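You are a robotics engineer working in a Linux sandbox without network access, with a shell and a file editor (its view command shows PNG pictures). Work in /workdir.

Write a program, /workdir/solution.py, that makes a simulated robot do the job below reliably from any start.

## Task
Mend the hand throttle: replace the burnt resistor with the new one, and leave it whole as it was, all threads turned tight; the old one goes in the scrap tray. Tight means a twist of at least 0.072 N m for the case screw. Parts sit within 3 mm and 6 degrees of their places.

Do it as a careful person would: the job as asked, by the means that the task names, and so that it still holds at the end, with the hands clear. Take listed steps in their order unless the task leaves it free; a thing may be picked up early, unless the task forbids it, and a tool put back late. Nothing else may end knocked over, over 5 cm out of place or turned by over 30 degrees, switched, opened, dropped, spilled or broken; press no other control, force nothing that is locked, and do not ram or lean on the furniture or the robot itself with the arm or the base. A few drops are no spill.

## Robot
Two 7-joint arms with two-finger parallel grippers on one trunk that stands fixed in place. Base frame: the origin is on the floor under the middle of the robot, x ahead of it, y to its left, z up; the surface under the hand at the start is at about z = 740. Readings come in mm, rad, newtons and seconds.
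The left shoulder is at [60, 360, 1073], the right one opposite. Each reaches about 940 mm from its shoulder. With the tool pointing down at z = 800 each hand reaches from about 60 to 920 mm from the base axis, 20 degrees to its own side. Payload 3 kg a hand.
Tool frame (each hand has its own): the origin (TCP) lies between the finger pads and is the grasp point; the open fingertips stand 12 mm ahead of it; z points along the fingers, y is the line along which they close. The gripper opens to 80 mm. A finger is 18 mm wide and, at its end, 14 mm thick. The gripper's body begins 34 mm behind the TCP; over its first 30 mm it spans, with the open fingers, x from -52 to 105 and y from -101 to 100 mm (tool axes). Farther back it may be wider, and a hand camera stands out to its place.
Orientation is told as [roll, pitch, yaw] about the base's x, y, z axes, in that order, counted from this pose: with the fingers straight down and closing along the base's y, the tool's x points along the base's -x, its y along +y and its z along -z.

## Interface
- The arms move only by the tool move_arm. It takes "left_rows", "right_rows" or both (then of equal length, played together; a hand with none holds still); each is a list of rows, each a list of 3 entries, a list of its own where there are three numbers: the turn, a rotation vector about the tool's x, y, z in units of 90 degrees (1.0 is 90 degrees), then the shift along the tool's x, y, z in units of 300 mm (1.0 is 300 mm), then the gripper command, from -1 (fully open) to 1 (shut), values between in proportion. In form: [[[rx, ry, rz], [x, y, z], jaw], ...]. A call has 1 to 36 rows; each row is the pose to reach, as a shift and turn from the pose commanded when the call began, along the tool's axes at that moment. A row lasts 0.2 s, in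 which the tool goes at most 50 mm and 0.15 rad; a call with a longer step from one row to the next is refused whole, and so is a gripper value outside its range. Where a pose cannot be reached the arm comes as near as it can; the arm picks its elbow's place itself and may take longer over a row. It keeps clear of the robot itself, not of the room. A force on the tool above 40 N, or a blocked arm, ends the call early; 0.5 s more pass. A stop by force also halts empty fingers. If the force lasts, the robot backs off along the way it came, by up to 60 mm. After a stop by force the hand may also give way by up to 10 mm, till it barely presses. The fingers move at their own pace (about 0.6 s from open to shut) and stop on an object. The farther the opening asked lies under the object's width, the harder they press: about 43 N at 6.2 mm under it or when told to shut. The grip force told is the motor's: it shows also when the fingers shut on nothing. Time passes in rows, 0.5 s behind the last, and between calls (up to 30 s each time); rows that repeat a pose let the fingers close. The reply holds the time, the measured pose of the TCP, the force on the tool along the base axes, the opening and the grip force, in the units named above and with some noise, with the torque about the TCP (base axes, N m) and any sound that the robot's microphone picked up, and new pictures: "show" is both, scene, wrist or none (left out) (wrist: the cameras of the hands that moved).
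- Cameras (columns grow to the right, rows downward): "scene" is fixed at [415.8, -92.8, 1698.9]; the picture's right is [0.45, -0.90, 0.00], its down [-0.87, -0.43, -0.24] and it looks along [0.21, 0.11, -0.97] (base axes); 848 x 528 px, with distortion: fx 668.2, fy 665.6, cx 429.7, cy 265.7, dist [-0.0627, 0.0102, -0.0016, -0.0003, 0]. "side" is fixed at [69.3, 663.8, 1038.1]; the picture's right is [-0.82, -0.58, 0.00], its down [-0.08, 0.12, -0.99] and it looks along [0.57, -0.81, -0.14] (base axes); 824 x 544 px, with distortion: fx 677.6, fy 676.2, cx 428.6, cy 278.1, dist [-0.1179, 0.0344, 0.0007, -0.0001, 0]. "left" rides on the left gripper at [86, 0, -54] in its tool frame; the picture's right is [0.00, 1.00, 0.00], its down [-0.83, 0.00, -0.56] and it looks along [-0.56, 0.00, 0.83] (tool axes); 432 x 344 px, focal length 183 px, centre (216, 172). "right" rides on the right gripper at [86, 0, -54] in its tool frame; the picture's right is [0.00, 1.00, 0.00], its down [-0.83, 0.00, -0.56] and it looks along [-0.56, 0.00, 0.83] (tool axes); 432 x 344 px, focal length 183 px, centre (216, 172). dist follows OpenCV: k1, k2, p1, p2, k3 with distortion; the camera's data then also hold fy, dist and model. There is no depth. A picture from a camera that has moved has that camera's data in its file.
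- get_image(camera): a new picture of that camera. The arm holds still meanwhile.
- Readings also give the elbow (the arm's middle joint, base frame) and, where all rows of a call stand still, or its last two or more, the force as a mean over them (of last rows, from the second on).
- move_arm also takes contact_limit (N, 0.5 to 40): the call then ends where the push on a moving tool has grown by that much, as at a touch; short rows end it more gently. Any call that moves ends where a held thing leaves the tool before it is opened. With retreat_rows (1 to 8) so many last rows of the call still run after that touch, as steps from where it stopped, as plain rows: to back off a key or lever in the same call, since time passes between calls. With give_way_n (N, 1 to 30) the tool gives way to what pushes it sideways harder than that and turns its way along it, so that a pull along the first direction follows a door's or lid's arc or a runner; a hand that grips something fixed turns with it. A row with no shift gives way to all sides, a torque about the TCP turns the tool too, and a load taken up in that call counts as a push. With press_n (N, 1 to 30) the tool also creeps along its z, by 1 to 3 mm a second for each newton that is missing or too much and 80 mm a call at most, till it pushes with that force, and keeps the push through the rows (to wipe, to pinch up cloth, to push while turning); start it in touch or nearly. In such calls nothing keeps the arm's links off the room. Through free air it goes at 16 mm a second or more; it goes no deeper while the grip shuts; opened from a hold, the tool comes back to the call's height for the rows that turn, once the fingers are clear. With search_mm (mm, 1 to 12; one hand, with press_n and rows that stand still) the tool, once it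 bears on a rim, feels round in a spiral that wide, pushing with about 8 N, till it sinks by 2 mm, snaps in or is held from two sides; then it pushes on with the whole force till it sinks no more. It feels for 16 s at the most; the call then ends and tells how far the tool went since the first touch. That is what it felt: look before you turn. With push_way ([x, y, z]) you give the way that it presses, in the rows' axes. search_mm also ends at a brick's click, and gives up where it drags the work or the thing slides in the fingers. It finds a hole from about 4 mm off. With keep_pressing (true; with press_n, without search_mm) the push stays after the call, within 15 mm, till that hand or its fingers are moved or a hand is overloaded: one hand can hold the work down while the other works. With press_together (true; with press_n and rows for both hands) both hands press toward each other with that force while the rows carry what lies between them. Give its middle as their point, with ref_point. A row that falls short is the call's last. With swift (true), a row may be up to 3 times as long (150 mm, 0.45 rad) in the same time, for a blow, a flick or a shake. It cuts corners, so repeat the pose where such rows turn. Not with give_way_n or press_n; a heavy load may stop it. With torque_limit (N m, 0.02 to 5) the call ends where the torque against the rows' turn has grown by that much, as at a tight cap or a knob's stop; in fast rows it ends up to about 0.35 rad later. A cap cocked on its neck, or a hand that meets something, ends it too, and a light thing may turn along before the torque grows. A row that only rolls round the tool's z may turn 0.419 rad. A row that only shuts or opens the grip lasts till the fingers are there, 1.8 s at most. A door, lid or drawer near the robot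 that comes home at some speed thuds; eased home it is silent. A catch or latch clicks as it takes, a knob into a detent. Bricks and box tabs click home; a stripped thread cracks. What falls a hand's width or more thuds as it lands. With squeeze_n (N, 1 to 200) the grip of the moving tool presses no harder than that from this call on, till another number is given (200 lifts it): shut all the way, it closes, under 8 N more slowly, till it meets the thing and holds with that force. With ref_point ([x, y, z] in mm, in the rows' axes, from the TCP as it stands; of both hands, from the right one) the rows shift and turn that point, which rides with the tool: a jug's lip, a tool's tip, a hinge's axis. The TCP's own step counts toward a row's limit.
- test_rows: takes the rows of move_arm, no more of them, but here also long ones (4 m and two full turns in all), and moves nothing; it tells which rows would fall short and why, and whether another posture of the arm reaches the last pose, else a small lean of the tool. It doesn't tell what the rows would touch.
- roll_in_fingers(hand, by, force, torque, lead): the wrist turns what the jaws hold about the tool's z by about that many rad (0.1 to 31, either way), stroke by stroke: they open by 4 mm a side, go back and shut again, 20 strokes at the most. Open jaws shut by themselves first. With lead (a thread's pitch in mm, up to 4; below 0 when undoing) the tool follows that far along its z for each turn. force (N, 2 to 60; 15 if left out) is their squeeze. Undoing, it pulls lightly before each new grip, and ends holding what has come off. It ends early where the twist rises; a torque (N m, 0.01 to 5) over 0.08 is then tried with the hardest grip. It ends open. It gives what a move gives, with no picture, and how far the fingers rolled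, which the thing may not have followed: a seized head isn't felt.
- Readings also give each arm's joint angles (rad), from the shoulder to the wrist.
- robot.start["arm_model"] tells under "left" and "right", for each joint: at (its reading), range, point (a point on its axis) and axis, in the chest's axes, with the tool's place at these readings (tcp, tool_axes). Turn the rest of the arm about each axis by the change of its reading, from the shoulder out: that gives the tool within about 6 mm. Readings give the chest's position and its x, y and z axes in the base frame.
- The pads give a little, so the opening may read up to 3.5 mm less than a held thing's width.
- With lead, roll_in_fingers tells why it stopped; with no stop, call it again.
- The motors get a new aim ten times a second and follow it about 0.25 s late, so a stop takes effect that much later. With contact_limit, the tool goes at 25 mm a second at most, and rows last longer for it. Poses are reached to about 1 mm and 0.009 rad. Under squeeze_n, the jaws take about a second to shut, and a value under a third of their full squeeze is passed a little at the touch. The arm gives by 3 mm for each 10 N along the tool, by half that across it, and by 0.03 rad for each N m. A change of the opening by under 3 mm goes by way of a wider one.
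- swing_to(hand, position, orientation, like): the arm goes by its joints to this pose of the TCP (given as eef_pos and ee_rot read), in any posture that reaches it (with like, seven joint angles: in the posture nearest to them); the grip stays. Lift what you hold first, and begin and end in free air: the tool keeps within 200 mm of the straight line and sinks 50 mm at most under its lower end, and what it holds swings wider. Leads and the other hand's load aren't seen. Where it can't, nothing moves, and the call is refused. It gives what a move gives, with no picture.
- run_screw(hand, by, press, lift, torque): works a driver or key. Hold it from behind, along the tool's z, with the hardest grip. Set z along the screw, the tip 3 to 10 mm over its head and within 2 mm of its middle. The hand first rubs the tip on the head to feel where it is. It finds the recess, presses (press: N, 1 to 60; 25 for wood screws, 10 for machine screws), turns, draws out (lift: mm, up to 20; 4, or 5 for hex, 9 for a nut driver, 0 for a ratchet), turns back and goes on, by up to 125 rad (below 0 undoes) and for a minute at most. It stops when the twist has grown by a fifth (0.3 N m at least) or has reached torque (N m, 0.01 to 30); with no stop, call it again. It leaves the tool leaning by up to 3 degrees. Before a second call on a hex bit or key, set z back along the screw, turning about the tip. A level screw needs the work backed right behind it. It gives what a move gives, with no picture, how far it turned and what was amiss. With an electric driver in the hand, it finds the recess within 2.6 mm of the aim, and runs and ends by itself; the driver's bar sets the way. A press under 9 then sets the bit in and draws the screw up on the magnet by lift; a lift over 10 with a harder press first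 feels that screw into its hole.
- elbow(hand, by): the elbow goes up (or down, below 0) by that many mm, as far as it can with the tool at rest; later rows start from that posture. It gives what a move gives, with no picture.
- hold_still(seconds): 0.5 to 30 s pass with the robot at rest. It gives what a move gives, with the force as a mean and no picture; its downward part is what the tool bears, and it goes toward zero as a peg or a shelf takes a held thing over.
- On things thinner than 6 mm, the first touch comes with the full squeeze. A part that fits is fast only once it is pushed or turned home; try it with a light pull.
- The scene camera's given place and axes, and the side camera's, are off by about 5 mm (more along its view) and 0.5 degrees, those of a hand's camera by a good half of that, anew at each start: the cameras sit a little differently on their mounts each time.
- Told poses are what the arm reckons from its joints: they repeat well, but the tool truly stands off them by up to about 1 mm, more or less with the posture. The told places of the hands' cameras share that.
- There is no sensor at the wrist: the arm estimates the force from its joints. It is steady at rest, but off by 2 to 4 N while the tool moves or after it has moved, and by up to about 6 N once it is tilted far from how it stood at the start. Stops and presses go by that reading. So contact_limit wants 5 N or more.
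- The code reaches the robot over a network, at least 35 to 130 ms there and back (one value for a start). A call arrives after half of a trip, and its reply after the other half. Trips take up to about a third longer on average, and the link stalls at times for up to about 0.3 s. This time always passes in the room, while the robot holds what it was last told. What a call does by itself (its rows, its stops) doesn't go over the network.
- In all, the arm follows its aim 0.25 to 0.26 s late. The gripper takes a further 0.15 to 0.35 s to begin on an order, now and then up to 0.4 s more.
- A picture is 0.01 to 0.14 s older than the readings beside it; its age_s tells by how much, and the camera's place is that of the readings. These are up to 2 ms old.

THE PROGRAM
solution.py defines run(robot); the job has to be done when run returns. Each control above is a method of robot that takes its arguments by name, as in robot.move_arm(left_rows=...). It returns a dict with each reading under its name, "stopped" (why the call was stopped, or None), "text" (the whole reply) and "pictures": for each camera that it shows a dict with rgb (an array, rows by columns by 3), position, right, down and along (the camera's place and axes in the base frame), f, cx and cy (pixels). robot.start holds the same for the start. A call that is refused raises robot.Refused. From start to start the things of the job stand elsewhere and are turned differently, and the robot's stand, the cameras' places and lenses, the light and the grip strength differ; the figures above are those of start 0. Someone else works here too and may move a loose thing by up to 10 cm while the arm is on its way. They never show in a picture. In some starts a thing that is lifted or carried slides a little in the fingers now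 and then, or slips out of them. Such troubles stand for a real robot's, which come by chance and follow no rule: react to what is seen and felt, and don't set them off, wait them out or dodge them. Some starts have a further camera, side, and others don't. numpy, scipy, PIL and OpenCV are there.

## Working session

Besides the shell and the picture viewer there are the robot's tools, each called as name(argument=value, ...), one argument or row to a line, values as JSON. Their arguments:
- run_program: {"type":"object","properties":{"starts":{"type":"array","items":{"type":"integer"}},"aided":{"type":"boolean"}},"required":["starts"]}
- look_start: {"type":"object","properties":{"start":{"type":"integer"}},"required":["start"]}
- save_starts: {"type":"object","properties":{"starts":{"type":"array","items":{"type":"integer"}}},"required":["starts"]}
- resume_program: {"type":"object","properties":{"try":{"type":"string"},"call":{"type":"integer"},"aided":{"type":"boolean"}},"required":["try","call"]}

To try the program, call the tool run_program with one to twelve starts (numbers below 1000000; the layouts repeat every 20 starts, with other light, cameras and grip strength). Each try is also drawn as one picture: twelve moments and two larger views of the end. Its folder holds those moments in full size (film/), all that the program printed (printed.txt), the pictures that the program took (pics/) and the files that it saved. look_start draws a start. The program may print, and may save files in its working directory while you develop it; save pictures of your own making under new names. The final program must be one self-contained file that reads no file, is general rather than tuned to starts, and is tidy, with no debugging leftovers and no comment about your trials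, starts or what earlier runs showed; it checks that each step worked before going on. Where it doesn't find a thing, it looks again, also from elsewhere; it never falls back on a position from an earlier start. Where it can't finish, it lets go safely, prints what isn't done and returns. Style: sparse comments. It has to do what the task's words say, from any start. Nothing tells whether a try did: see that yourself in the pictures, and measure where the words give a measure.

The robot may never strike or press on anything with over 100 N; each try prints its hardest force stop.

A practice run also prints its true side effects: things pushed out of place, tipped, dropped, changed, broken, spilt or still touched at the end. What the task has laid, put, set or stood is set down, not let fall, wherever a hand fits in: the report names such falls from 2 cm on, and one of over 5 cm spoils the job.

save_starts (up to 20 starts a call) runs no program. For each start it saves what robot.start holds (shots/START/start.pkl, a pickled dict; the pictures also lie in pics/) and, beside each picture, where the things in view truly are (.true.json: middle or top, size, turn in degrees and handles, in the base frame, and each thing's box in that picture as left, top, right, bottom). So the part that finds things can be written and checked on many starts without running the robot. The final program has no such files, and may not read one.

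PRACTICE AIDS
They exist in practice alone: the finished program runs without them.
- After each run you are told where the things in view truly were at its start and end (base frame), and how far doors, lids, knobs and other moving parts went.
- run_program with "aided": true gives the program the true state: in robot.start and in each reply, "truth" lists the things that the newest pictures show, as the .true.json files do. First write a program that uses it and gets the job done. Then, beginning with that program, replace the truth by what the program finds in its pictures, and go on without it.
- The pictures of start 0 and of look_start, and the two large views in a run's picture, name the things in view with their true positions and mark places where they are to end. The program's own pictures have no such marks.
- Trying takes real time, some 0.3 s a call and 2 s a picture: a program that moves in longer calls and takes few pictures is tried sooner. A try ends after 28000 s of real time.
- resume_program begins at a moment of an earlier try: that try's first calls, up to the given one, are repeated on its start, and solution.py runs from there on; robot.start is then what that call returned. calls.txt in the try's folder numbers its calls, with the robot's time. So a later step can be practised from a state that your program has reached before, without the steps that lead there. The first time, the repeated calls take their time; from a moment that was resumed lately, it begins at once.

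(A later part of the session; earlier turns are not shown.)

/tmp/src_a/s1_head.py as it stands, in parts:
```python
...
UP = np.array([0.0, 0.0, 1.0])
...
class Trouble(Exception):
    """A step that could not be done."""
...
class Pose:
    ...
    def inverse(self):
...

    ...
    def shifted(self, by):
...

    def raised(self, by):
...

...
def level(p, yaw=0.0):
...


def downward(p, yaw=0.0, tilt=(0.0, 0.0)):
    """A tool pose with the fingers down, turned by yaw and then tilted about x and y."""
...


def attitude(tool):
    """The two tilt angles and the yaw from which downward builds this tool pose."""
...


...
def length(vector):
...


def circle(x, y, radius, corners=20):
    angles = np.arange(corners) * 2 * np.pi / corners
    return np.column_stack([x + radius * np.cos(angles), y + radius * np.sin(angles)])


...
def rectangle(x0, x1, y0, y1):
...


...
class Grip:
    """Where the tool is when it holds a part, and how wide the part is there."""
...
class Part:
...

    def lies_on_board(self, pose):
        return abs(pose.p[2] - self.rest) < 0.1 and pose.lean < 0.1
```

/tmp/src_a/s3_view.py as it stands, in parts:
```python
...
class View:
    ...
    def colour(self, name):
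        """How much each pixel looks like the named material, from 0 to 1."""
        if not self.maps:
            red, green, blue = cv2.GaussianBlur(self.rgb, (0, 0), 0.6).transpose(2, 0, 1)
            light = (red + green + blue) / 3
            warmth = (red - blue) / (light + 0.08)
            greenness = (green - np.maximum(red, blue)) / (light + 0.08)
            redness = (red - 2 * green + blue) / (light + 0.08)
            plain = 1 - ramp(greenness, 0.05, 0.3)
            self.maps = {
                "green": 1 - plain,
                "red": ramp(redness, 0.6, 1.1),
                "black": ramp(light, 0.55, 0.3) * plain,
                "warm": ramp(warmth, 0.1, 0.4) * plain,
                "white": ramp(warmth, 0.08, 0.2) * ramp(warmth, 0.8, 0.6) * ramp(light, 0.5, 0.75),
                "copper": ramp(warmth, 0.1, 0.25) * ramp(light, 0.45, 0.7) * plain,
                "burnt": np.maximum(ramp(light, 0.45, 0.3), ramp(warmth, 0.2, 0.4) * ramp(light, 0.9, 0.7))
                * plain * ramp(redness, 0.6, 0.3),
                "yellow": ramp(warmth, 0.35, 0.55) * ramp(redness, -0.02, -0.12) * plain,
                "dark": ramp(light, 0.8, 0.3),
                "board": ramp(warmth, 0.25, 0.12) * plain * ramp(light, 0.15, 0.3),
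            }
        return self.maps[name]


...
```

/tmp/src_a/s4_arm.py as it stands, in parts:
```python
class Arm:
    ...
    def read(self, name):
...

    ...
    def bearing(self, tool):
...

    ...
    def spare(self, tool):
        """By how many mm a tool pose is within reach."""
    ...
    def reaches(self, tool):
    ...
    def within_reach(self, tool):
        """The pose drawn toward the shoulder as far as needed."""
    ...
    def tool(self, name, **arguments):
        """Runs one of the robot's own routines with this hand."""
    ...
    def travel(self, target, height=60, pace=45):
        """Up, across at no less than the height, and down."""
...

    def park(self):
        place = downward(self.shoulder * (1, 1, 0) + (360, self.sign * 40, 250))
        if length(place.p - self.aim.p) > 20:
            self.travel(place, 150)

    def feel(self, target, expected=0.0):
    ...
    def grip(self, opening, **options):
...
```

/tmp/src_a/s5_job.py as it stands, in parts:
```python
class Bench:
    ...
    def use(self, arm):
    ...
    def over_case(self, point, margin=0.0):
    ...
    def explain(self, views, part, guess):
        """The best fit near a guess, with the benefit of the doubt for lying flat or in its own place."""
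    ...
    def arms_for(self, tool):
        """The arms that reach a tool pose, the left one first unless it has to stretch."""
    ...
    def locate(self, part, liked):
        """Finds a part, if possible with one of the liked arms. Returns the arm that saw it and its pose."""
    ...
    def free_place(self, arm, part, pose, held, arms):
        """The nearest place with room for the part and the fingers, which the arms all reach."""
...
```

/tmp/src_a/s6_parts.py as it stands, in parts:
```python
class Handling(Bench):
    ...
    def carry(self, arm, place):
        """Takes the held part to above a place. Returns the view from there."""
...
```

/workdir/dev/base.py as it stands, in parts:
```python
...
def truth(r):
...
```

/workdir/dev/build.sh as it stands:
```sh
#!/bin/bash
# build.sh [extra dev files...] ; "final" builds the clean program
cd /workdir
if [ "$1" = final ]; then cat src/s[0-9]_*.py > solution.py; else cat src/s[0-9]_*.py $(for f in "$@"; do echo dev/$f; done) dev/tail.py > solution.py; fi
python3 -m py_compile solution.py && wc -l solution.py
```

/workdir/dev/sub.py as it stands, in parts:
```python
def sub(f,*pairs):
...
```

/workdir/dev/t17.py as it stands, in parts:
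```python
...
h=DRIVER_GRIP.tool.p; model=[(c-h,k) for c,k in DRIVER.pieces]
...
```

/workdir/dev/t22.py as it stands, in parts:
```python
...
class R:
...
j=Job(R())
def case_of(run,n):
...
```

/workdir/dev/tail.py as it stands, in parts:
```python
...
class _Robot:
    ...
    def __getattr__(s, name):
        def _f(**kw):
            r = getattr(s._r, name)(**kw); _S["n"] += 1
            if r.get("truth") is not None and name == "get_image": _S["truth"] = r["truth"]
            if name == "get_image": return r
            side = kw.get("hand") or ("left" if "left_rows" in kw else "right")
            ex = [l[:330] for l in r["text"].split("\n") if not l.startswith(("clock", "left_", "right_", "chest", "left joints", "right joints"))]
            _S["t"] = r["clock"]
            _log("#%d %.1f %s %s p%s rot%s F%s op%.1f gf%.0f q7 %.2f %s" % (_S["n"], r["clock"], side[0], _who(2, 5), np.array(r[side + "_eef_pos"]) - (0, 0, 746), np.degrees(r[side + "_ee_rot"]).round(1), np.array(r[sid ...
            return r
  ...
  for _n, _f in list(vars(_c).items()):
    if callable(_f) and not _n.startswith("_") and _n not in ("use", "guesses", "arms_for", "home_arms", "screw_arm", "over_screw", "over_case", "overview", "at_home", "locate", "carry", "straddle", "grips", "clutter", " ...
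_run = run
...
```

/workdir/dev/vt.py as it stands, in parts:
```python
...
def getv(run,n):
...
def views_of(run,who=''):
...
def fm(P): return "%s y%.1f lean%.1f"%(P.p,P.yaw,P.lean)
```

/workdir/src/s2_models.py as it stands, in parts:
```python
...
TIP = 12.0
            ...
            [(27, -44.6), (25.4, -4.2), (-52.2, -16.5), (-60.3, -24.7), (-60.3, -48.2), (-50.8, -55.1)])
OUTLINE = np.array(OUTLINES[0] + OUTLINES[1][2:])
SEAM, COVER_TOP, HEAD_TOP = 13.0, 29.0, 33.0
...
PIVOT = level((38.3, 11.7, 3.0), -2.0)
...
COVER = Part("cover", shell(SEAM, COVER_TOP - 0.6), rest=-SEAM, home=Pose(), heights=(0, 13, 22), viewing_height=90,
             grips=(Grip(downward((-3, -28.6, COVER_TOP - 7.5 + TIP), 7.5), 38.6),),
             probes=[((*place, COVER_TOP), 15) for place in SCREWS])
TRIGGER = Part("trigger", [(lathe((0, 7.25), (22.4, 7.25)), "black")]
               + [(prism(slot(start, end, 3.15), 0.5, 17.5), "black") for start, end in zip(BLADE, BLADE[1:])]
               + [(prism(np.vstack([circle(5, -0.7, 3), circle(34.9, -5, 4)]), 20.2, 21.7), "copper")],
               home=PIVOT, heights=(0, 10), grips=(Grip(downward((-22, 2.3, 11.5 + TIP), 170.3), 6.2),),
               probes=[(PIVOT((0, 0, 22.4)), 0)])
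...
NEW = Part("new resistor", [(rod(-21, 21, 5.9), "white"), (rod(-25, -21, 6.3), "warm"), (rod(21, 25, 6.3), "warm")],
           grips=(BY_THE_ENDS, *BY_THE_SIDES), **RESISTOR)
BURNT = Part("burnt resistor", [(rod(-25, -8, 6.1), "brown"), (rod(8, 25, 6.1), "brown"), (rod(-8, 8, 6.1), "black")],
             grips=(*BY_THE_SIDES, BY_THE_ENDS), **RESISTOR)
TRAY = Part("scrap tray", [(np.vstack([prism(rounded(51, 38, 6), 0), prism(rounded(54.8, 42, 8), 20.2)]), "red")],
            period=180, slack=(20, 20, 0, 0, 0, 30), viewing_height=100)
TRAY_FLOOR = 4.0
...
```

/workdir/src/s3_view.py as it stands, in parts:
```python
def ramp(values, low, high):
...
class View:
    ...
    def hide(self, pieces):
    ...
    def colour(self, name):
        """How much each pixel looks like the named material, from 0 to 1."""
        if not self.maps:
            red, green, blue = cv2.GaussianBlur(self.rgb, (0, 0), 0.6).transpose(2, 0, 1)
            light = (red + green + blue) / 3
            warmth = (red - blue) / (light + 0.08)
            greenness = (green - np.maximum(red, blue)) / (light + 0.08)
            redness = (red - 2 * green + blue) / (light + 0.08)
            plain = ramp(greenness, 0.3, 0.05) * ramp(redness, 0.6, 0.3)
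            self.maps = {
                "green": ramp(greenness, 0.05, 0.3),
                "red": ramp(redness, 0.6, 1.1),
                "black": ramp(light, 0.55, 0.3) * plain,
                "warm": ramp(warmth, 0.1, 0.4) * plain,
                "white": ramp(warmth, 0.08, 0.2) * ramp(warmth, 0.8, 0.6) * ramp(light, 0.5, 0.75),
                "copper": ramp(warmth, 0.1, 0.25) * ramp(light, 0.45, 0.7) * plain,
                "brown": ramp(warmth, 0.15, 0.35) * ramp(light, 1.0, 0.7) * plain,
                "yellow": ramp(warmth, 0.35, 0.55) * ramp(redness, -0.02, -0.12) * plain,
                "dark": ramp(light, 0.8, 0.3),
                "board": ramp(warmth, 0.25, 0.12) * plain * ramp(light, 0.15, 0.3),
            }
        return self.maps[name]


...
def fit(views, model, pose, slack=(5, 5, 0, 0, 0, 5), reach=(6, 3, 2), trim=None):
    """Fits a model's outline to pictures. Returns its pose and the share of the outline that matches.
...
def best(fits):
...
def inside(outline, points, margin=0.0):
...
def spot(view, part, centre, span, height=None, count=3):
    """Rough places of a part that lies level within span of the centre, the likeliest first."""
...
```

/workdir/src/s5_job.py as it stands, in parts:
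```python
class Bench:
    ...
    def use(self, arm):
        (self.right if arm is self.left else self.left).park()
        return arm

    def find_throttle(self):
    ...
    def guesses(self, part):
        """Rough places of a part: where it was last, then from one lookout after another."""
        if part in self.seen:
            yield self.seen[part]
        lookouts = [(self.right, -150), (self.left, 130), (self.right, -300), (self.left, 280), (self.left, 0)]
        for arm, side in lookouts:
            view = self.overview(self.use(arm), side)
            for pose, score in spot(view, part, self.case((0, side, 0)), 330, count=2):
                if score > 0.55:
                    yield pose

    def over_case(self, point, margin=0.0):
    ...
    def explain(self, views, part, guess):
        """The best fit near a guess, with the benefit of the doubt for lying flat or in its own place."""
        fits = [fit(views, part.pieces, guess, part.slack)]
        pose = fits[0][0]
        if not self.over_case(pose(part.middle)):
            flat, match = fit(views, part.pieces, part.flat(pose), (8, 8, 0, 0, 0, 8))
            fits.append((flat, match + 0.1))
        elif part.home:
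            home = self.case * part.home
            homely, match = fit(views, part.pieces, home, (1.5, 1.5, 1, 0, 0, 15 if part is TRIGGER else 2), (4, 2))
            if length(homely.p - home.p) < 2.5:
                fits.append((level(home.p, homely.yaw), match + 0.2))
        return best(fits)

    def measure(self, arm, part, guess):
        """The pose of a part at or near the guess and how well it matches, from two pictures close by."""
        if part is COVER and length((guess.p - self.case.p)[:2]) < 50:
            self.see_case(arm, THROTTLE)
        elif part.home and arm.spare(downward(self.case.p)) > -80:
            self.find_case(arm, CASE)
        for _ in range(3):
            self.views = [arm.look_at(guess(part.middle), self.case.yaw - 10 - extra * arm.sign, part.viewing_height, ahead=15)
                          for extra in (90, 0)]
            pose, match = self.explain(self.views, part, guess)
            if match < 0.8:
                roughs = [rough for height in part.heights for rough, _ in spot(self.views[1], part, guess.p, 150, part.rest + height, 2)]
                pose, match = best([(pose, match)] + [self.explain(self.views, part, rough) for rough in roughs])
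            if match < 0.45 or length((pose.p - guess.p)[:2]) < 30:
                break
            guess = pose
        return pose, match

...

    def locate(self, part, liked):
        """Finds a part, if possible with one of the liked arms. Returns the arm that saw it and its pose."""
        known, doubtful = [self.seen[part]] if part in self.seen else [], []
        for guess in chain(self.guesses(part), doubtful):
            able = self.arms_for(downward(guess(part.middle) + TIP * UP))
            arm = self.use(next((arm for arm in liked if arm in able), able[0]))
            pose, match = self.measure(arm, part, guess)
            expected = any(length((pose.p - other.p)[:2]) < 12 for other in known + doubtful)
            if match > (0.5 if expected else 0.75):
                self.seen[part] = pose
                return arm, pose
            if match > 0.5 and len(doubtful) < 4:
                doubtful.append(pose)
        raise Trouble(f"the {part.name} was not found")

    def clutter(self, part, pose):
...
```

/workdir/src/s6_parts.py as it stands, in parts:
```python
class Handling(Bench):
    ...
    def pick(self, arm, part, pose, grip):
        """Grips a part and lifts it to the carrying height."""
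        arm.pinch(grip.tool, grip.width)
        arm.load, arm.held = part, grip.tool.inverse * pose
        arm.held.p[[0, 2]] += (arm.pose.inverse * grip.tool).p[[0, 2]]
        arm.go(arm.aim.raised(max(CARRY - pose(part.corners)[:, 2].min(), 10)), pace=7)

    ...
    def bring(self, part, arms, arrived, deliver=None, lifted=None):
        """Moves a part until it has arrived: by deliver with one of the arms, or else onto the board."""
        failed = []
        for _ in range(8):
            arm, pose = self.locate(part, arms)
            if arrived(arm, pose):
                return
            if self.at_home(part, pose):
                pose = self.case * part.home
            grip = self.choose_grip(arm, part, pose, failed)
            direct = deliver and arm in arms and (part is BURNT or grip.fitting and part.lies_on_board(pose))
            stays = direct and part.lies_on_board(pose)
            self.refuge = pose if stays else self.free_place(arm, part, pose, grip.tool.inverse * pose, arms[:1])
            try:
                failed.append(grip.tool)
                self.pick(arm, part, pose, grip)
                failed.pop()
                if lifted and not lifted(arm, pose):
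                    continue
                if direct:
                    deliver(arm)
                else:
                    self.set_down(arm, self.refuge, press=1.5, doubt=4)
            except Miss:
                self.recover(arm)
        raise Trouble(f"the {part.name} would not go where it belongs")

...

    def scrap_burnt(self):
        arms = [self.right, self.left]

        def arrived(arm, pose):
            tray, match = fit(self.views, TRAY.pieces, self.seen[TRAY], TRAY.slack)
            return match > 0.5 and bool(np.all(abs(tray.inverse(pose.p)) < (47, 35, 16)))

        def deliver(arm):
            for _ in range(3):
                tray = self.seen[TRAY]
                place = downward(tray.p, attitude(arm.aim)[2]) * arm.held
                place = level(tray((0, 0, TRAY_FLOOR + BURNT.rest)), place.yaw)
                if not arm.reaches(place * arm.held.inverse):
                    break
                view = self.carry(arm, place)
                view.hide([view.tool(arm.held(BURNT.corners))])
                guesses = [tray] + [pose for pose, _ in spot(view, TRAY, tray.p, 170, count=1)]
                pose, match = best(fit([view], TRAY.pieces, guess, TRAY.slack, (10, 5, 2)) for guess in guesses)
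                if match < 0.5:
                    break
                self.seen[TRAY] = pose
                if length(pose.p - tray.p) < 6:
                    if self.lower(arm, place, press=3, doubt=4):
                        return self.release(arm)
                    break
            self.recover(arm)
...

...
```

```bash
cd /workdir && python3 - <<'E'
exec(open('/workdir/dev/sub.py').read())
sub('s3_view.py',('''            plain = ramp(greenness, 0.3, 0.05) * ramp(redness, 0.6, 0.3)
''','''            plain = ramp(greenness, 0.3, 0.05)
            dull = plain * ramp(redness, 0.6, 0.3)
'''),('"green": ramp(greenness, 0.05, 0.3),','"green": 1 - plain,'),
('"black": ramp(light, 0.55, 0.3) * plain,','"black": ramp(light, 0.55, 0.3) * dull,'),
('ramp(light, 1.0, 0.7) * plain,','ramp(light, 1.0, 0.7) * dull,'))
sub('s1_head.py',('''    def lies_on_board(self, pose):
        return abs(pose.p[2] - self.rest) < 0.1 and pose.lean < 0.1
''','''    def lies_on_board(self, pose):
        return abs(pose.p[2] - self.rest) < 0.1 and pose.lean < 0.1

    def in_hand(self, tool, pose):
        """The part's pose in the tool's frame. A rod's top is taken to be the side that faces the palm."""
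        held = tool.inverse * pose
        if self.period == 180:
            axis = held.R[:, 0]
            side = np.cross(axis, UP) / length(axis[:2])
            held.R = np.column_stack([axis, side, np.cross(axis, side)])
        return held
'''))
sub('s2_models.py',('''OUTLINE = np.array(''','''WORK_AREA = rectangle(-190, 190, -440, 440)
OUTLINE = np.array('''))
sub('s4_arm.py',('''    def park(self):
        place = downward(self.shoulder * (1, 1, 0) + (360, self.sign * 40, 250))
        if length(place.p - self.aim.p) > 20:
            self.travel(place, 150)
''','''    def tuck_elbow(self):
        """Brings the elbow back over the line to the hand, since it creeps sideways toward the walls."""
        joints = list(self.read("joint angles"))
        if abs(joints[2]) > 0.35 and not self.load:
            self.travel(self.within_reach(self.aim.raised(max(0.0, 130 - self.aim.p[2]))))
            joints[0], joints[2], joints[4] = float(np.radians(self.bearing(self.aim))), 0.0, 0.0
            with suppress(self.robot.Refused):
                self.tool("swing_to", position=self.read("eef_pos"), orientation=self.read("ee_rot"), like=joints)

    def park(self):
        place = downward(self.shoulder * (1, 1, 0) + (360, self.sign * 30, 250))
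        if length(place.p - self.aim.p) > 20:
            self.tuck_elbow()
            self.travel(place, 150)
'''))
sub('s5_job.py',('''        (self.right if arm is self.left else self.left).park()
''','''        (self.right if arm is self.left else self.left).park()
        arm.tuck_elbow()
'''),
('''                if score > 0.55:
                    yield pose
''','''                if score > 0.55 and self.may_lie(part, pose):
                    yield pose

    def may_lie(self, part, pose):
        return inside(WORK_AREA, self.case.inverse([pose.p]))[0] and -8 < pose.p[2] - part.rest < 35
'''),
('''        fits = [fit(views, part.pieces, guess, part.slack)]
        pose = fits[0][0]
''','''        pose, match = fit(views, part.pieces, guess, part.slack)
        fits = [(pose, match)]
'''),
('''        return best(fits)

    def measure''','''        return best((pose, match * self.may_lie(part, pose)) for pose, match in fits)

    def measure'''),
('''        elif part.home and arm.spare(downward(self.case.p)) > -80:
''','''        elif self.over_case(guess.p, 60) or part in (NEW, TRIGGER, COVER) and arm.spare(downward(self.case.p)) > -80:
'''),
('''    def locate(self, part, liked):
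        """Finds a part, if possible with one of the liked arms. Returns the arm that saw it and its pose."""
        known, doubtful = [self.seen[part]] if part in self.seen else [], []
        for guess in chain(self.guesses(part), doubtful):
            able = self.arms_for(downward(guess(part.middle) + TIP * UP))
            arm = self.use(next((arm for arm in liked if arm in able), able[0]))
            pose, match = self.measure(arm, part, guess)
            expected = any(length((pose.p - other.p)[:2]) < 12 for other in known + doubtful)
            if match > (0.5 if expected else 0.75):
                self.seen[part] = pose
                return arm, pose
            if match > 0.5 and len(doubtful) < 4:
                doubtful.append(pose)
        raise Trouble(f"the {part.name} was not found")
''','''    def locate(self, part, liked, trusted=True):
        """Finds a part, if possible with one of the liked arms. Returns the arm that saw it and its pose.

        A fair match will do where the part is trusted to be, or once every other guess has been tried.
        """
        expected, sightings = [self.seen[part]] if trusted and part in self.seen else [], []

        def second_thoughts():
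            for pose, _ in sorted(sightings, key=lambda sighting: -sighting[1])[:2]:
                expected.append(pose)
                yield pose

        fresh = (guess for guess in self.guesses(part) if not near(guess, [pose for pose, _ in sightings]))
        for guess in chain(fresh, second_thoughts()):
            able = self.arms_for(downward(guess(part.middle) + TIP * UP))
            arm = self.use(next((arm for arm in liked if arm in able), able[0]))
            pose, match = self.measure(arm, part, guess)
            if match > (0.52 if near(pose, expected) else 0.75):
                self.seen[part] = pose
                return arm, pose
            sightings.append((pose, match))
        raise Trouble(f"the {part.name} was not found")
'''))
sub('s1_head.py',('''def circle(x''','''def near(pose, others):
    return any(length((pose.p - other.p)[:2]) < 12 for other in others)


def circle(x'''))
sub('s6_parts.py',('''part, grip.tool.inverse * pose
        arm.held.p''','''part, part.in_hand(grip.tool, pose)
        arm.held.p'''),
('''self.locate(part, arms)
            if arrived''','''self.locate(part, arms, trusted=not failed)
            if arrived'''),
('''self.free_place(arm, part, pose, grip.tool.inverse * pose, arms[:1])''','''self.free_place(arm, part, pose, part.in_hand(grip.tool, pose), arms[:1])'''),
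('''                failed.pop()
''','''                failed.clear()
'''),
('''    def scrap_burnt(self):
        arms = [self.right, self.left]

        def arrived(arm, pose):
            tray, match = fit(self.views, TRAY.pieces, self.seen[TRAY], TRAY.slack)
            return match > 0.5 and bool(np.all(abs(tray.inverse(pose.p)) < (47, 35, 16)))

        def deliver(arm):
            for _ in range(3):
                tray = self.seen[TRAY]
                place = downward(tray.p, attitude(arm.aim)[2]) * arm.held
                place = level(tray((0, 0, TRAY_FLOOR + BURNT.rest)), place.yaw)
                if not arm.reaches(place * arm.held.inverse):
                    break
                view = self.carry(arm, place)
                view.hide([view.tool(arm.held(BURNT.corners))])
                guesses = [tray] + [pose for pose, _ in spot(view, TRAY, tray.p, 170, count=1)]
                pose, match = best(fit([view], TRAY.pieces, guess, TRAY.slack, (10, 5, 2)) for guess in guesses)
                if match < 0.5:
                    break
                self.seen[TRAY] = pose
                if length(pose.p - tray.p) < 6:
''','''    def see_tray(self, views):
        """Measures where the tray lies now. Returns whether it was recognised."""
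        guesses = [self.seen[TRAY]] + [pose for pose, _ in spot(views[-1], TRAY, self.seen[TRAY].p, 170, count=1)]
        pose, match = best(fit(views, TRAY.pieces, guess, TRAY.slack, (10, 5, 2)) for guess in guesses)
        if match > 0.5:
            self.seen[TRAY] = pose
        return match > 0.5

    def scrap_burnt(self):
        arms = [self.right, self.left]

        def arrived(arm, pose):
            if self.over_case(pose.p) or not self.see_tray(self.views):
                return False
            return bool(np.all(abs(self.seen[TRAY].inverse(pose.p)) < (47, 35, 17)))

        def deliver(arm):
            for _ in range(3):
                tray = self.seen[TRAY]
                place = level(tray((0, 0, TRAY_FLOOR + BURNT.rest)), (arm.aim * arm.held).yaw)
                if not arm.reaches(place * arm.held.inverse):
                    break
                view = self.carry(arm, place)
                view.hide([view.tool(arm.held(BURNT.corners))])
                if not self.see_tray([view]):
                    break
                if length(self.seen[TRAY].p - tray.p) < 6:
'''))
s=open('dev/tail.py').read()
s=s.replace('''q7 %.2f %s" % (''','''q3 %.2f q7 %.2f %s" % (''').replace('''r[side + "_joint angles"][6], ex''','''r[side + "_joint angles"][2], r[side + "_joint angles"][6], ex''').replace('"over_case", ','"over_case", "may_lie", ')
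open('dev/tail.py','w').write(s)
E
cat > dev/t23.py <<'E'
exec(open('/workdir/dev/t22.py').read().split("if __name__")[0])
for s,a in [(0,199),(1,195),(2,199),(3,213),(4,198),(5,193),(6,197),(7,211),(8,213),(9,193),(17,215),(19,193)]:
    run=f'019_start{s}'; vs=[getv(run,a),getv(run,a+2)]; t=vs[1].truth['scrap tray']; j.case=case_of(run,a)
    g=level((t['centre'][0]+5,t['centre'][1],0),t['yaw'])
    P,m=fit(vs,TRAY.pieces,g,TRAY.slack,(10,5,2))
    j.seen[TRAY]=g.shifted((60,50,0)); ok=j.see_tray(vs)
    print(s,'%.2f'%m,fm(P),t['centre'],t['yaw'],'| moved:',ok,fm(j.seen[TRAY]), end=' | ')
    # trigger on the board
    ns=views_of(run,'look_at<measure<locate<bring'); 
    for a,b in zip(ns[::2],ns[1::2]):
        v=getv(run,b); t=v.truth.get('wiper trigger')
        if t and length((np.array(t['centre'])-v.tool((15,0,0)))[:2])<25:
            P,m=best(j.explain([getv(run,a),v],TRIGGER,r) for r in [j.case*PIVOT]+[r for r,_ in spot(v,TRIGGER,v.tool.p,100,0,1)]); print('%.2f'%m,end=' ')
    print()
g=Grip(downward((0,0,20),90,(13,0)),11); h=BURNT.in_hand(g.tool,level((0,0,13),90)); print(attitude(level((0,0,10),90)*h.inverse),(level((0,0,10),90)*h.inverse).p)
g=Grip(downward((0,0,20),90,(0,-16)),11); h=BURNT.in_hand(g.tool,level((0,0,13),0)); print(attitude(level((0,0,10),0)*h.inverse),(level((0,0,10),0)*h.inverse).p)
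E
python3 dev/t23.py; python3 dev/t17.py | grep -v "s$"
```

```text
0 0.76 [ 590.48 -166.29    0.  ] y-36.1 lean0.0 [591.0, -166.0, 757.0] -37.0 | moved: True [ 590.47 -166.29    0.  ] y143.9 lean0.0 | 0.77 1.00 0.97 0.97 0.95 0.99 0.95 
1 0.69 [ 600.39 -213.29    0.  ] y-19.6 lean0.0 [603.0, -213.0, 757.0] -20.0 | moved: True [ 600.37 -213.29    0.  ] y160.4 lean0.0 | 0.80 1.03 0.94 0.95 0.91 
2 0.74 [ 524.66 -210.08    0.  ] y-89.7 lean0.0 [527.0, -209.0, 757.0] -90.0 | moved: True [ 524.61 -210.1     0.  ] y90.1 lean0.0 | 0.88 1.01 1.01 1.02 1.01 
3 0.67 [ 755.2  -211.77    0.  ] y166.9 lean0.0 [754.0, -211.0, 757.0] 166.0 | moved: True [ 755.18 -211.77    0.  ] y166.9 lean0.0 | 0.79 1.03 0.90 0.95 0.92 
4 0.61 [ 626.19 -210.47    0.  ] y-89.2 lean0.0 [626.0, -210.0, 757.0] -90.0 | moved: True [ 626.16 -210.47    0.  ] y90.7 lean0.0 | 0.83 1.05 1.01 0.95 0.96 
5 0.67 [ 623.54 -260.12    0.  ] y-90.0 lean0.0 [625.0, -259.0, 757.0] -90.0 | moved: True [ 623.51 -260.13    0.  ] y90.0 lean0.0 | 0.68 1.01 0.99 1.03 1.04 0.99 0.99 1.04 1.03 
6 0.62 [ 721.96 -310.79    0.  ] y-89.7 lean0.0 [723.0, -310.0, 757.0] -90.0 | moved: True [ 722.   -310.48    0.  ] y90.1 lean0.0 | 0.99 0.96 1.01 
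7 0.61 [ 627.07 -209.25    0.  ] y-89.4 lean0.0 [627.0, -209.0, 757.0] -90.0 | moved: True [ 627.1  -209.26    0.  ] y90.6 lean0.0 | 0.66 0.99 0.94 1.00 0.94 
8 0.68 [ 680.98 -210.96    0.  ] y-89.9 lean0.0 [681.0, -210.0, 757.0] -90.0 | moved: True [ 680.97 -210.95    0.  ] y90.1 lean0.0 | 0.92 1.05 0.91 0.86 0.86 
9 0.66 [ 627.27 -260.95    0.  ] y-89.4 lean0.0 [627.0, -259.0, 757.0] -90.0 | moved: True [ 626.93 -260.9     0.  ] y90.7 lean0.0 | 0.78 1.00 1.02 1.00 0.97 0.98 1.01 1.01 0.95 
17 0.63 [ 731.69 -210.87    0.  ] y-89.7 lean0.0 [731.0, -210.0, 757.0] -90.0 | moved: True [ 731.71 -210.92    0.  ] y90.3 lean0.0 | 0.84 1.04 1.04 1.06 1.09 
19 0.77 [ 704.91 -248.83    0.  ] y54.4 lean0.0 [705.0, -247.0, 757.0] 54.0 | moved: True [ 704.91 -248.83    0.  ] y54.4 lean0.0 | 0.79 1.06 0.93 0.99 0.97 0.99 0.95 0.97 0.94 0.92 0.89 
[13. -0. 90.] [-0. -0. 17.]
[  0. -16.  90.] [-0.  0. 17.]
cover [541.53  76.24   0.14] y0.2 lean0.3 0.81 False True
  grip [ -2.36 -27.9   33.72] [-0.  0.  8.] 38.6
trigger [579.5  87.3   3. ] y-2.5 lean0.0 0.93 False True
  grip [16.42 14.97 26.5 ] [  0.  -0. 168.] 6.2
trigger [491.97 116.14   0.  ] y-0.3 lean0.0 0.95 True False
  grip [-71.22  42.94  23.5 ] [  0.  -0. 170.] 6.2
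burnt resistor [612.7  75.6  13.6] y90.4 lean0.0 0.81 False True
  grip [69.5  -3.01 22.37] [  0. -13.  90.] 11.8
burnt resistor [ 597.77 -164.86   10.9 ] y90.9 lean0.4 0.78 False False
  grip [  56.35 -226.53   20.01] [ 0.  0. 91.] 11.8
new resistor [652.95 -21.25   6.4 ] y53.2 lean0.0 1.07 True False
  grip [111.75 -96.85  17.9 ] [  0.  -0. -37.] 49.0
new resistor [612.7  75.6  13.6] y90.0 lean0.0 0.98 False True
  grip [69.48 -3.   22.37] [  0. -13. -90.] 11.8
scrap tray [ 595.24 -167.49    0.  ] y144.0 lean0.0 1.03 True None
[('[554.7 369.1   0. ] y0.0 lean0.0', 0.6413537859916687)]
[557.95 368.39  74.  ] y0.0 lean0.4 0.51 [558.04 367.85   0.  ] y0.0 lean0.4
[-4.   -4.99 74.5 ] [ 0.05  0.07 -1.  ]
[559.68 364.92   0.  ] y0.0 lean0.0 1.0
```

```bash
cd /workdir && cat > /tmp/t.py <<'E'
exec(open('/workdir/dev/vt.py').read())
g=downward((0,0,20),90,(0,-13)); h=BURNT.in_hand(g,level((0,0,13),90)); print(attitude(level((0,0,10),90)*h.inverse),(level((0,0,10),90)*h.inverse).p)
g=downward((0,0,20),0,(0,-16)); h=BURNT.in_hand(g,level((0,0,13),90)); print(attitude(level((0,0,10),90)*h.inverse),(level((0,0,10),90)*h.inverse).p)
E
python3 /tmp/t.py; dev/build.sh
```

```text
[ 0. -0. 90.] [ 1.57 -0.   16.82]
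[ 0. -0. -0.] [ 1.93 -0.   16.73]
1396 solution.py
```

run_program(
  starts=[0,1,7,8,10,11,12,13,14,15,16,18],
  aided=true,
)

```text
start 0: the program ran to its end; ended at 812 s after 421 calls; force stops 0; side effects: none; picture: runs/021_start0/film.png
truly, at the start (base frame, mm): new resistor middle [652.0, -21.0, 752.0], turned -127.0 degrees; wiper trigger middle [575.0, 91.0, 760.0], turned -90.0 degrees; throttle cover middle [555.0, 70.0, 767.0], turned -90.0 degrees; case screw middle [577.0, 111.0, 771.0], turned -90.0 degrees; case screw middle [503.0, 42.0, 771.0], turned -90.0 degrees; burnt resistor middle [611.0, 75.0, 760.0], turned -90.0 degrees; scrap tray inside top [596.0, -167.0, 750.0], turned -37.0 degrees; stubby screwdriver middle [559.0, 371.0, 794.0], turned 76.0 degrees; scrap tray middle [596.0, -167.0, 757.0], turned -37.0 degrees; throttle work board middle [540.0, 75.0, 760.0], turned -90.0 degrees; throttle case middle [549.0, 70.0, 757.0], turned -90.0 degrees
truly, at the end (base frame, mm): new resistor middle [611.0, 75.0, 760.0], turned 91.0 degrees; wiper trigger middle [576.0, 91.0, 760.0], turned -90.0 degrees; throttle cover middle [556.0, 70.0, 767.0], turned -89.0 degrees; case screw middle [577.0, 111.0, 771.0], turned -26.0 degrees; case screw middle [504.0, 41.0, 771.0], turned -34.0 degrees; burnt resistor middle [593.0, -169.0, 757.0], turned -89.0 degrees; scrap tray inside top [597.0, -167.0, 750.0], turned -36.0 degrees; stubby screwdriver middle [559.0, 371.0, 794.0], turned 39.0 degrees; scrap tray middle [597.0, -167.0, 757.0], turned -36.0 degrees; throttle work board middle [541.0, 75.0, 760.0], turned -90.0 degrees; throttle case middle [549.0, 70.0, 757.0], turned -89.0 degrees

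start 1: the program ran to its end; ended at 909 s after 441 calls; force stops 0; side effects: none; picture: runs/021_start1/film.png
truly, at the start (base frame, mm): new resistor middle [546.0, -77.0, 752.0], turned -39.0 degrees; wiper trigger middle [625.0, 41.0, 760.0], turned -90.0 degrees; throttle cover middle [605.0, 21.0, 767.0], turned -90.0 degrees; case screw middle [627.0, 61.0, 771.0], turned -90.0 degrees; case screw middle [553.0, -8.0, 771.0], turned -90.0 degrees; scrap tray inside top [608.0, -213.0, 750.0], turned -20.0 degrees; stubby screwdriver middle [608.0, 321.0, 794.0], turned 76.0 degrees; scrap tray middle [608.0, -213.0, 757.0], turned -20.0 degrees; throttle work board middle [590.0, 25.0, 760.0], turned -90.0 degrees; throttle case middle [599.0, 21.0, 757.0], turned -90.0 degrees; throttle leaflet middle [906.0, 39.0, 873.0], turned -78.0 degrees
truly, at the end (base frame, mm): new resistor middle [661.0, 24.0, 760.0], turned -92.0 degrees; wiper trigger middle [626.0, 40.0, 760.0], turned -89.0 degrees; throttle cover middle [605.0, 21.0, 767.0], turned -92.0 degrees; burnt resistor middle [608.0, -213.0, 757.0], turned -89.0 degrees; scrap tray inside top [608.0, -213.0, 750.0], turned -20.0 degrees; stubby screwdriver middle [609.0, 319.0, 794.0], turned 98.0 degrees; scrap tray middle [608.0, -213.0, 757.0], turned -20.0 degrees
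Stopped because a screw could not be brought up to its twist. Not done: tighten the screws, set the trigger straight.

start 7: the program ran to its end; ended at 910 s after 465 calls; force stops 0; side effects: none; picture: runs/021_start7/film.png
truly, at the start (base frame, mm): new resistor middle [569.0, -50.0, 752.0], turned -99.0 degrees; wiper trigger middle [675.0, 91.0, 760.0], turned -90.0 degrees; throttle cover middle [655.0, 70.0, 767.0], turned -90.0 degrees; case screw middle [677.0, 111.0, 771.0], turned -90.0 degrees; case screw middle [603.0, 42.0, 771.0], turned -90.0 degrees; burnt resistor middle [711.0, 75.0, 760.0], turned -90.0 degrees; scrap tray inside top [630.0, -210.0, 750.0], turned -90.0 degrees; stubby screwdriver middle [659.0, 371.0, 794.0], turned 76.0 degrees; scrap tray middle [630.0, -210.0, 757.0], turned -90.0 degrees; throttle work board middle [640.0, 75.0, 760.0], turned -90.0 degrees; throttle case middle [649.0, 70.0, 757.0], turned -90.0 degrees
truly, at the end (base frame, mm): new resistor middle [711.0, 73.0, 760.0], turned -92.0 degrees; wiper trigger middle [676.0, 90.0, 760.0], turned -92.0 degrees; throttle cover middle [655.0, 70.0, 767.0], turned -92.0 degrees; case screw middle [678.0, 110.0, 771.0], turned -46.0 degrees; case screw middle [602.0, 44.0, 771.0], turned -86.0 degrees; burnt resistor middle [631.0, -210.0, 757.0], turned -90.0 degrees; scrap tray inside top [631.0, -209.0, 750.0], turned -90.0 degrees; stubby screwdriver middle [663.0, 369.0, 794.0], turned 128.0 degrees; scrap tray middle [631.0, -209.0, 757.0], turned -90.0 degrees
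Stopped because a screw could not be brought up to its twist. Not done: tighten the screws, set the trigger straight.

start 8: the program ran to its end; ended at 987 s after 465 calls; force stops 0; side effects: none; picture: runs/021_start8/film.png
truly, at the start (base frame, mm): new resistor middle [794.0, -151.0, 752.0], turned 173.0 degrees; wiper trigger middle [725.0, 91.0, 760.0], turned -90.0 degrees; throttle cover middle [705.0, 70.0, 767.0], turned -90.0 degrees; case screw middle [727.0, 111.0, 771.0], turned -90.0 degrees; case screw middle [653.0, 42.0, 771.0], turned -90.0 degrees; burnt resistor middle [761.0, 75.0, 760.0], turned -90.0 degrees; scrap tray inside top [680.0, -210.0, 750.0], turned -90.0 degrees; scrap tray middle [680.0, -210.0, 757.0], turned -90.0 degrees; stubby screwdriver middle [709.0, 371.0, 794.0], turned 76.0 degrees; throttle work board middle [690.0, 75.0, 760.0], turned -90.0 degrees; throttle case middle [699.0, 70.0, 757.0], turned -90.0 degrees
truly, at the end (base frame, mm): new resistor middle [759.0, 73.0, 760.0], turned 88.0 degrees; wiper trigger middle [724.0, 90.0, 760.0], turned -92.0 degrees; throttle cover middle [704.0, 71.0, 767.0], turned -93.0 degrees; case screw middle [727.0, 110.0, 771.0], turned -135.0 degrees; case screw middle [650.0, 44.0, 771.0], turned -63.0 degrees; burnt resistor middle [678.0, -210.0, 757.0], turned -91.0 degrees; scrap tray inside top [680.0, -210.0, 750.0], turned -90.0 degrees; stubby screwdriver middle [712.0, 370.0, 794.0], turned 125.0 degrees; scrap tray middle [680.0, -210.0, 757.0], turned -90.0 degrees
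Stopped because a screw could not be brought up to its twist. Not done: tighten the screws, set the trigger straight.

start 10: the program ran to its end; ended at 615 s after 359 calls; force stops 0; side effects: grip case was pushed out of place; picture: runs/021_start10/film.png
truly, at the start (base frame, mm): new resistor middle [402.0, 166.0, 752.0], turned 73.0 degrees; wiper trigger middle [475.0, 91.0, 760.0], turned -90.0 degrees; throttle cover middle [455.0, 71.0, 767.0], turned -90.0 degrees; case screw middle [477.0, 111.0, 771.0], turned -90.0 degrees; case screw middle [403.0, 42.0, 771.0], turned -90.0 degrees; scrap tray inside top [427.0, -118.0, 750.0], turned 179.0 degrees; stubby screwdriver middle [458.0, 371.0, 794.0], turned 76.0 degrees; throttle leaflet middle [794.0, -26.0, 873.0], turned -103.0 degrees; scrap tray middle [427.0, -118.0, 757.0], turned 179.0 degrees; throttle work board middle [440.0, 75.0, 760.0], turned -90.0 degrees; throttle case middle [449.0, 71.0, 757.0], turned -90.0 degrees
truly, at the end (base frame, mm): new resistor middle [404.0, 167.0, 753.0], turned 73.0 degrees; wiper trigger middle [497.0, 244.0, 760.0], turned -57.0 degrees; throttle cover middle [489.0, 217.0, 767.0], turned -61.0 degrees; case screw middle [489.0, 263.0, 776.0], turned -5.0 degrees; case screw middle [458.0, 167.0, 776.0], turned 168.0 degrees; scrap tray inside top [431.0, -117.0, 750.0], turned 179.0 degrees; stubby screwdriver middle [462.0, 372.0, 794.0], turned 47.0 degrees; throttle case middle [484.0, 214.0, 757.0], turned -61.0 degrees; scrap tray middle [431.0, -117.0, 757.0], turned 179.0 degrees; throttle work board middle [445.0, 76.0, 760.0], turned -90.0 degrees
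Stopped because the case was not found. Not done: take the cover off, take the trigger out, scrap the burnt resistor, fit the new resistor, put the trigger back, put the cover back, tighten the screws, set the trigger straight.

start 11: the program ran to its end; ended at 786 s after 387 calls; force stops 0; side effects: none; picture: runs/021_start11/film.png
truly, at the start (base frame, mm): new resistor middle [589.0, 160.0, 752.0], turned -109.0 degrees; wiper trigger middle [675.0, 91.0, 760.0], turned -90.0 degrees; throttle cover middle [655.0, 71.0, 767.0], turned -90.0 degrees; case screw middle [677.0, 111.0, 771.0], turned -90.0 degrees; case screw middle [603.0, 42.0, 771.0], turned -90.0 degrees; burnt resistor middle [711.0, 75.0, 760.0], turned -90.0 degrees; scrap tray inside top [643.0, -87.0, 750.0], turned -82.0 degrees; stubby screwdriver middle [658.0, 371.0, 794.0], turned 76.0 degrees; scrap tray middle [643.0, -87.0, 757.0], turned -82.0 degrees; throttle case middle [649.0, 71.0, 757.0], turned -90.0 degrees; throttle work board middle [640.0, 75.0, 760.0], turned -90.0 degrees; throttle leaflet middle [951.0, -10.0, 873.0], turned -80.0 degrees
truly, at the end (base frame, mm): new resistor middle [711.0, 75.0, 760.0], turned -90.0 degrees; wiper trigger middle [675.0, 91.0, 760.0], turned -90.0 degrees; throttle cover middle [655.0, 72.0, 767.0], turned -90.0 degrees; case screw middle [677.0, 112.0, 771.0], turned -34.0 degrees; case screw middle [603.0, 43.0, 771.0], turned -31.0 degrees; burnt resistor middle [643.0, -87.0, 757.0], turned -89.0 degrees; scrap tray inside top [644.0, -87.0, 750.0], turned -82.0 degrees; stubby screwdriver middle [659.0, 371.0, 794.0], turned 49.0 degrees; scrap tray middle [644.0, -87.0, 757.0], turned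 -82.0 degrees

start 12: the program ran to its end; ended at 824 s after 421 calls; force stops 0; side effects: none; picture: runs/021_start12/film.png
truly, at the start (base frame, mm): new resistor middle [628.0, 198.0, 752.0], turned 151.0 degrees; wiper trigger middle [625.0, 91.0, 760.0], turned -90.0 degrees; throttle cover middle [605.0, 70.0, 767.0], turned -90.0 degrees; case screw middle [627.0, 111.0, 771.0], turned -90.0 degrees; case screw middle [553.0, 42.0, 771.0], turned -90.0 degrees; burnt resistor middle [661.0, 75.0, 760.0], turned -90.0 degrees; scrap tray inside top [580.0, -210.0, 750.0], turned -90.0 degrees; stubby screwdriver middle [609.0, 371.0, 794.0], turned 76.0 degrees; scrap tray middle [580.0, -210.0, 757.0], turned -90.0 degrees; throttle case middle [599.0, 70.0, 757.0], turned -90.0 degrees; throttle work board middle [590.0, 75.0, 760.0], turned -90.0 degrees; throttle leaflet middle [875.0, 129.0, 873.0], turned -90.0 degrees
truly, at the end (base frame, mm): new resistor middle [661.0, 73.0, 760.0], turned 88.0 degrees; wiper trigger middle [626.0, 89.0, 760.0], turned -92.0 degrees; throttle cover middle [605.0, 70.0, 767.0], turned -92.0 degrees; case screw middle [628.0, 110.0, 771.0], turned -27.0 degrees; case screw middle [552.0, 43.0, 771.0], turned -21.0 degrees; burnt resistor middle [583.0, -212.0, 757.0], turned -89.0 degrees; scrap tray inside top [580.0, -210.0, 750.0], turned -90.0 degrees; stubby screwdriver middle [608.0, 371.0, 794.0], turned 39.0 degrees; scrap tray middle [580.0, -210.0, 757.0], turned -90.0 degrees; throttle work board middle [590.0, 75.0, 760.0], turned -90.0 degrees

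start 13: the program ran to its end; ended at 762 s after 385 calls; force stops 0; side effects: none; picture: runs/021_start13/film.png
truly, at the start (base frame, mm): new resistor middle [706.0, -107.0, 752.0], turned 137.0 degrees; wiper trigger middle [625.0, 41.0, 760.0], turned -90.0 degrees; throttle cover middle [605.0, 21.0, 767.0], turned -90.0 degrees; case screw middle [627.0, 61.0, 771.0], turned -90.0 degrees; case screw middle [553.0, -8.0, 771.0], turned -90.0 degrees; burnt resistor middle [661.0, 25.0, 760.0], turned -90.0 degrees; scrap tray inside top [669.0, -220.0, 750.0], turned -86.0 degrees; scrap tray middle [669.0, -220.0, 757.0], turned -86.0 degrees; stubby screwdriver middle [608.0, 321.0, 794.0], turned 76.0 degrees; throttle work board middle [590.0, 25.0, 760.0], turned -90.0 degrees; throttle case middle [599.0, 21.0, 757.0], turned -90.0 degrees
truly, at the end (base frame, mm): new resistor middle [662.0, 25.0, 760.0], turned -91.0 degrees; wiper trigger middle [627.0, 41.0, 760.0], turned -92.0 degrees; throttle cover middle [606.0, 21.0, 767.0], turned -91.0 degrees; case screw middle [629.0, 62.0, 771.0], turned -37.0 degrees; case screw middle [554.0, -6.0, 771.0], turned -54.0 degrees; burnt resistor middle [671.0, -220.0, 757.0], turned -89.0 degrees; scrap tray inside top [670.0, -219.0, 750.0], turned -86.0 degrees; stubby screwdriver middle [609.0, 322.0, 794.0], turned 47.0 degrees; scrap tray middle [670.0, -219.0, 757.0], turned -86.0 degrees

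start 14: the program ran to its end; ended at 798 s after 410 calls; force stops 0; side effects: none; picture: runs/021_start14/film.png
truly, at the start (base frame, mm): new resistor middle [627.0, -134.0, 752.0], turned -18.0 degrees; wiper trigger middle [725.0, 41.0, 760.0], turned -90.0 degrees; throttle cover middle [705.0, 21.0, 767.0], turned -90.0 degrees; case screw middle [727.0, 61.0, 771.0], turned -90.0 degrees; case screw middle [653.0, -8.0, 771.0], turned -90.0 degrees; burnt resistor middle [761.0, 25.0, 760.0], turned -90.0 degrees; scrap tray inside top [680.0, -260.0, 750.0], turned -90.0 degrees; stubby screwdriver middle [708.0, 321.0, 794.0], turned 76.0 degrees; scrap tray middle [680.0, -260.0, 757.0], turned -90.0 degrees; throttle work board middle [690.0, 25.0, 760.0], turned -90.0 degrees; throttle case middle [699.0, 21.0, 757.0], turned -90.0 degrees
truly, at the end (base frame, mm): new resistor middle [761.0, 25.0, 760.0], turned -90.0 degrees; wiper trigger middle [726.0, 40.0, 760.0], turned -91.0 degrees; throttle cover middle [705.0, 20.0, 767.0], turned -91.0 degrees; case screw middle [727.0, 61.0, 771.0], turned -2.0 degrees; case screw middle [653.0, -8.0, 771.0], turned -65.0 degrees; burnt resistor middle [682.0, -261.0, 757.0], turned -89.0 degrees; scrap tray inside top [681.0, -260.0, 750.0], turned -90.0 degrees; stubby screwdriver middle [708.0, 321.0, 794.0], turned 50.0 degrees; scrap tray middle [681.0, -260.0, 757.0], turned -90.0 degrees

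start 15: the program ran to its end; ended at 882 s after 428 calls; force stops 0; side effects: none; picture: runs/021_start15/film.png
truly, at the start (base frame, mm): new resistor middle [779.0, 102.0, 752.0], turned 34.0 degrees; wiper trigger middle [675.0, 91.0, 760.0], turned -90.0 degrees; throttle cover middle [655.0, 71.0, 767.0], turned -90.0 degrees; case screw middle [677.0, 111.0, 771.0], turned -90.0 degrees; case screw middle [603.0, 42.0, 771.0], turned -90.0 degrees; burnt resistor middle [711.0, 75.0, 760.0], turned -90.0 degrees; scrap tray inside top [630.0, -210.0, 750.0], turned -90.0 degrees; stubby screwdriver middle [658.0, 371.0, 794.0], turned 76.0 degrees; scrap tray middle [630.0, -210.0, 757.0], turned -90.0 degrees; throttle work board middle [640.0, 75.0, 760.0], turned -90.0 degrees; throttle case middle [649.0, 71.0, 757.0], turned -90.0 degrees; throttle leaflet middle [973.0, -47.0, 873.0], turned -77.0 degrees
truly, at the end (base frame, mm): new resistor middle [714.0, 74.0, 760.0], turned -91.0 degrees; wiper trigger middle [679.0, 90.0, 760.0], turned -92.0 degrees; throttle cover middle [658.0, 71.0, 767.0], turned -92.0 degrees; case screw middle [681.0, 110.0, 771.0], turned -119.0 degrees; case screw middle [605.0, 43.0, 771.0], turned -15.0 degrees; burnt resistor middle [635.0, -207.0, 757.0], turned -56.0 degrees; scrap tray inside top [633.0, -209.0, 750.0], turned -90.0 degrees; stubby screwdriver middle [660.0, 372.0, 794.0], turned 33.0 degrees; scrap tray middle [633.0, -209.0, 757.0], turned -90.0 degrees

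start 16: the program ran to its end; ended at 818 s after 398 calls; force stops 0; side effects: none; picture: runs/021_start16/film.png
truly, at the start (base frame, mm): new resistor middle [653.0, -33.0, 752.0], turned -162.0 degrees; wiper trigger middle [725.0, 91.0, 760.0], turned -90.0 degrees; throttle cover middle [705.0, 71.0, 767.0], turned -90.0 degrees; case screw middle [727.0, 111.0, 771.0], turned -90.0 degrees; case screw middle [653.0, 42.0, 771.0], turned -90.0 degrees; burnt resistor middle [761.0, 75.0, 760.0], turned -90.0 degrees; scrap tray inside top [680.0, -210.0, 750.0], turned -90.0 degrees; stubby screwdriver middle [708.0, 371.0, 794.0], turned 76.0 degrees; scrap tray middle [680.0, -210.0, 757.0], turned -90.0 degrees; throttle work board middle [690.0, 75.0, 760.0], turned -90.0 degrees; throttle case middle [699.0, 71.0, 757.0], turned -90.0 degrees
truly, at the end (base frame, mm): new resistor middle [759.0, 73.0, 760.0], turned 88.0 degrees; wiper trigger middle [724.0, 90.0, 760.0], turned -93.0 degrees; throttle cover middle [703.0, 71.0, 767.0], turned -93.0 degrees; case screw middle [727.0, 111.0, 771.0], turned -113.0 degrees; case screw middle [650.0, 44.0, 771.0], turned -31.0 degrees; burnt resistor middle [679.0, -208.0, 757.0], turned -90.0 degrees; scrap tray inside top [680.0, -209.0, 750.0], turned -90.0 degrees; stubby screwdriver middle [710.0, 372.0, 794.0], turned 76.0 degrees; scrap tray middle [680.0, -209.0, 757.0], turned -90.0 degrees

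start 18: the program ran to its end; ended at 285 s after 127 calls; force stops 0; side effects: none; picture: runs/021_start18/film.png
truly, at the start (base frame, mm): new resistor middle [614.0, -37.0, 752.0], turned -14.0 degrees; wiper trigger middle [775.0, 41.0, 760.0], turned -90.0 degrees; throttle cover middle [755.0, 20.0, 767.0], turned -90.0 degrees; case screw middle [777.0, 61.0, 771.0], turned -90.0 degrees; case screw middle [703.0, -8.0, 771.0], turned -90.0 degrees; scrap tray inside top [730.0, -260.0, 750.0], turned -90.0 degrees; stubby screwdriver middle [759.0, 321.0, 794.0], turned 76.0 degrees; scrap tray middle [730.0, -260.0, 757.0], turned -90.0 degrees; throttle work board middle [740.0, 25.0, 760.0], turned -90.0 degrees; throttle case middle [749.0, 20.0, 757.0], turned -90.0 degrees
truly, at the end (base frame, mm): new resistor middle [614.0, -37.0, 753.0], turned -14.0 degrees; wiper trigger middle [775.0, 41.0, 760.0], turned -81.0 degrees; throttle cover middle [761.0, 118.0, 757.0], turned -92.0 degrees; case screw middle [784.0, 158.0, 759.0], turned -35.0 degrees; case screw middle [709.0, 92.0, 760.0], turned -32.0 degrees; burnt resistor middle [812.0, 26.0, 760.0], turned -89.0 degrees; scrap tray inside top [730.0, -260.0, 750.0], turned -90.0 degrees; stubby screwdriver middle [758.0, 321.0, 794.0], turned 59.0 degrees; scrap tray middle [730.0, -260.0, 757.0], turned -90.0 degrees
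Stopped because there is no room to lay the cover down. Not done: take the cover off, take the trigger out, scrap the burnt resistor, fit the new resistor, put the trigger back, put the cover back, tighten the screws, set the trigger straight.
```

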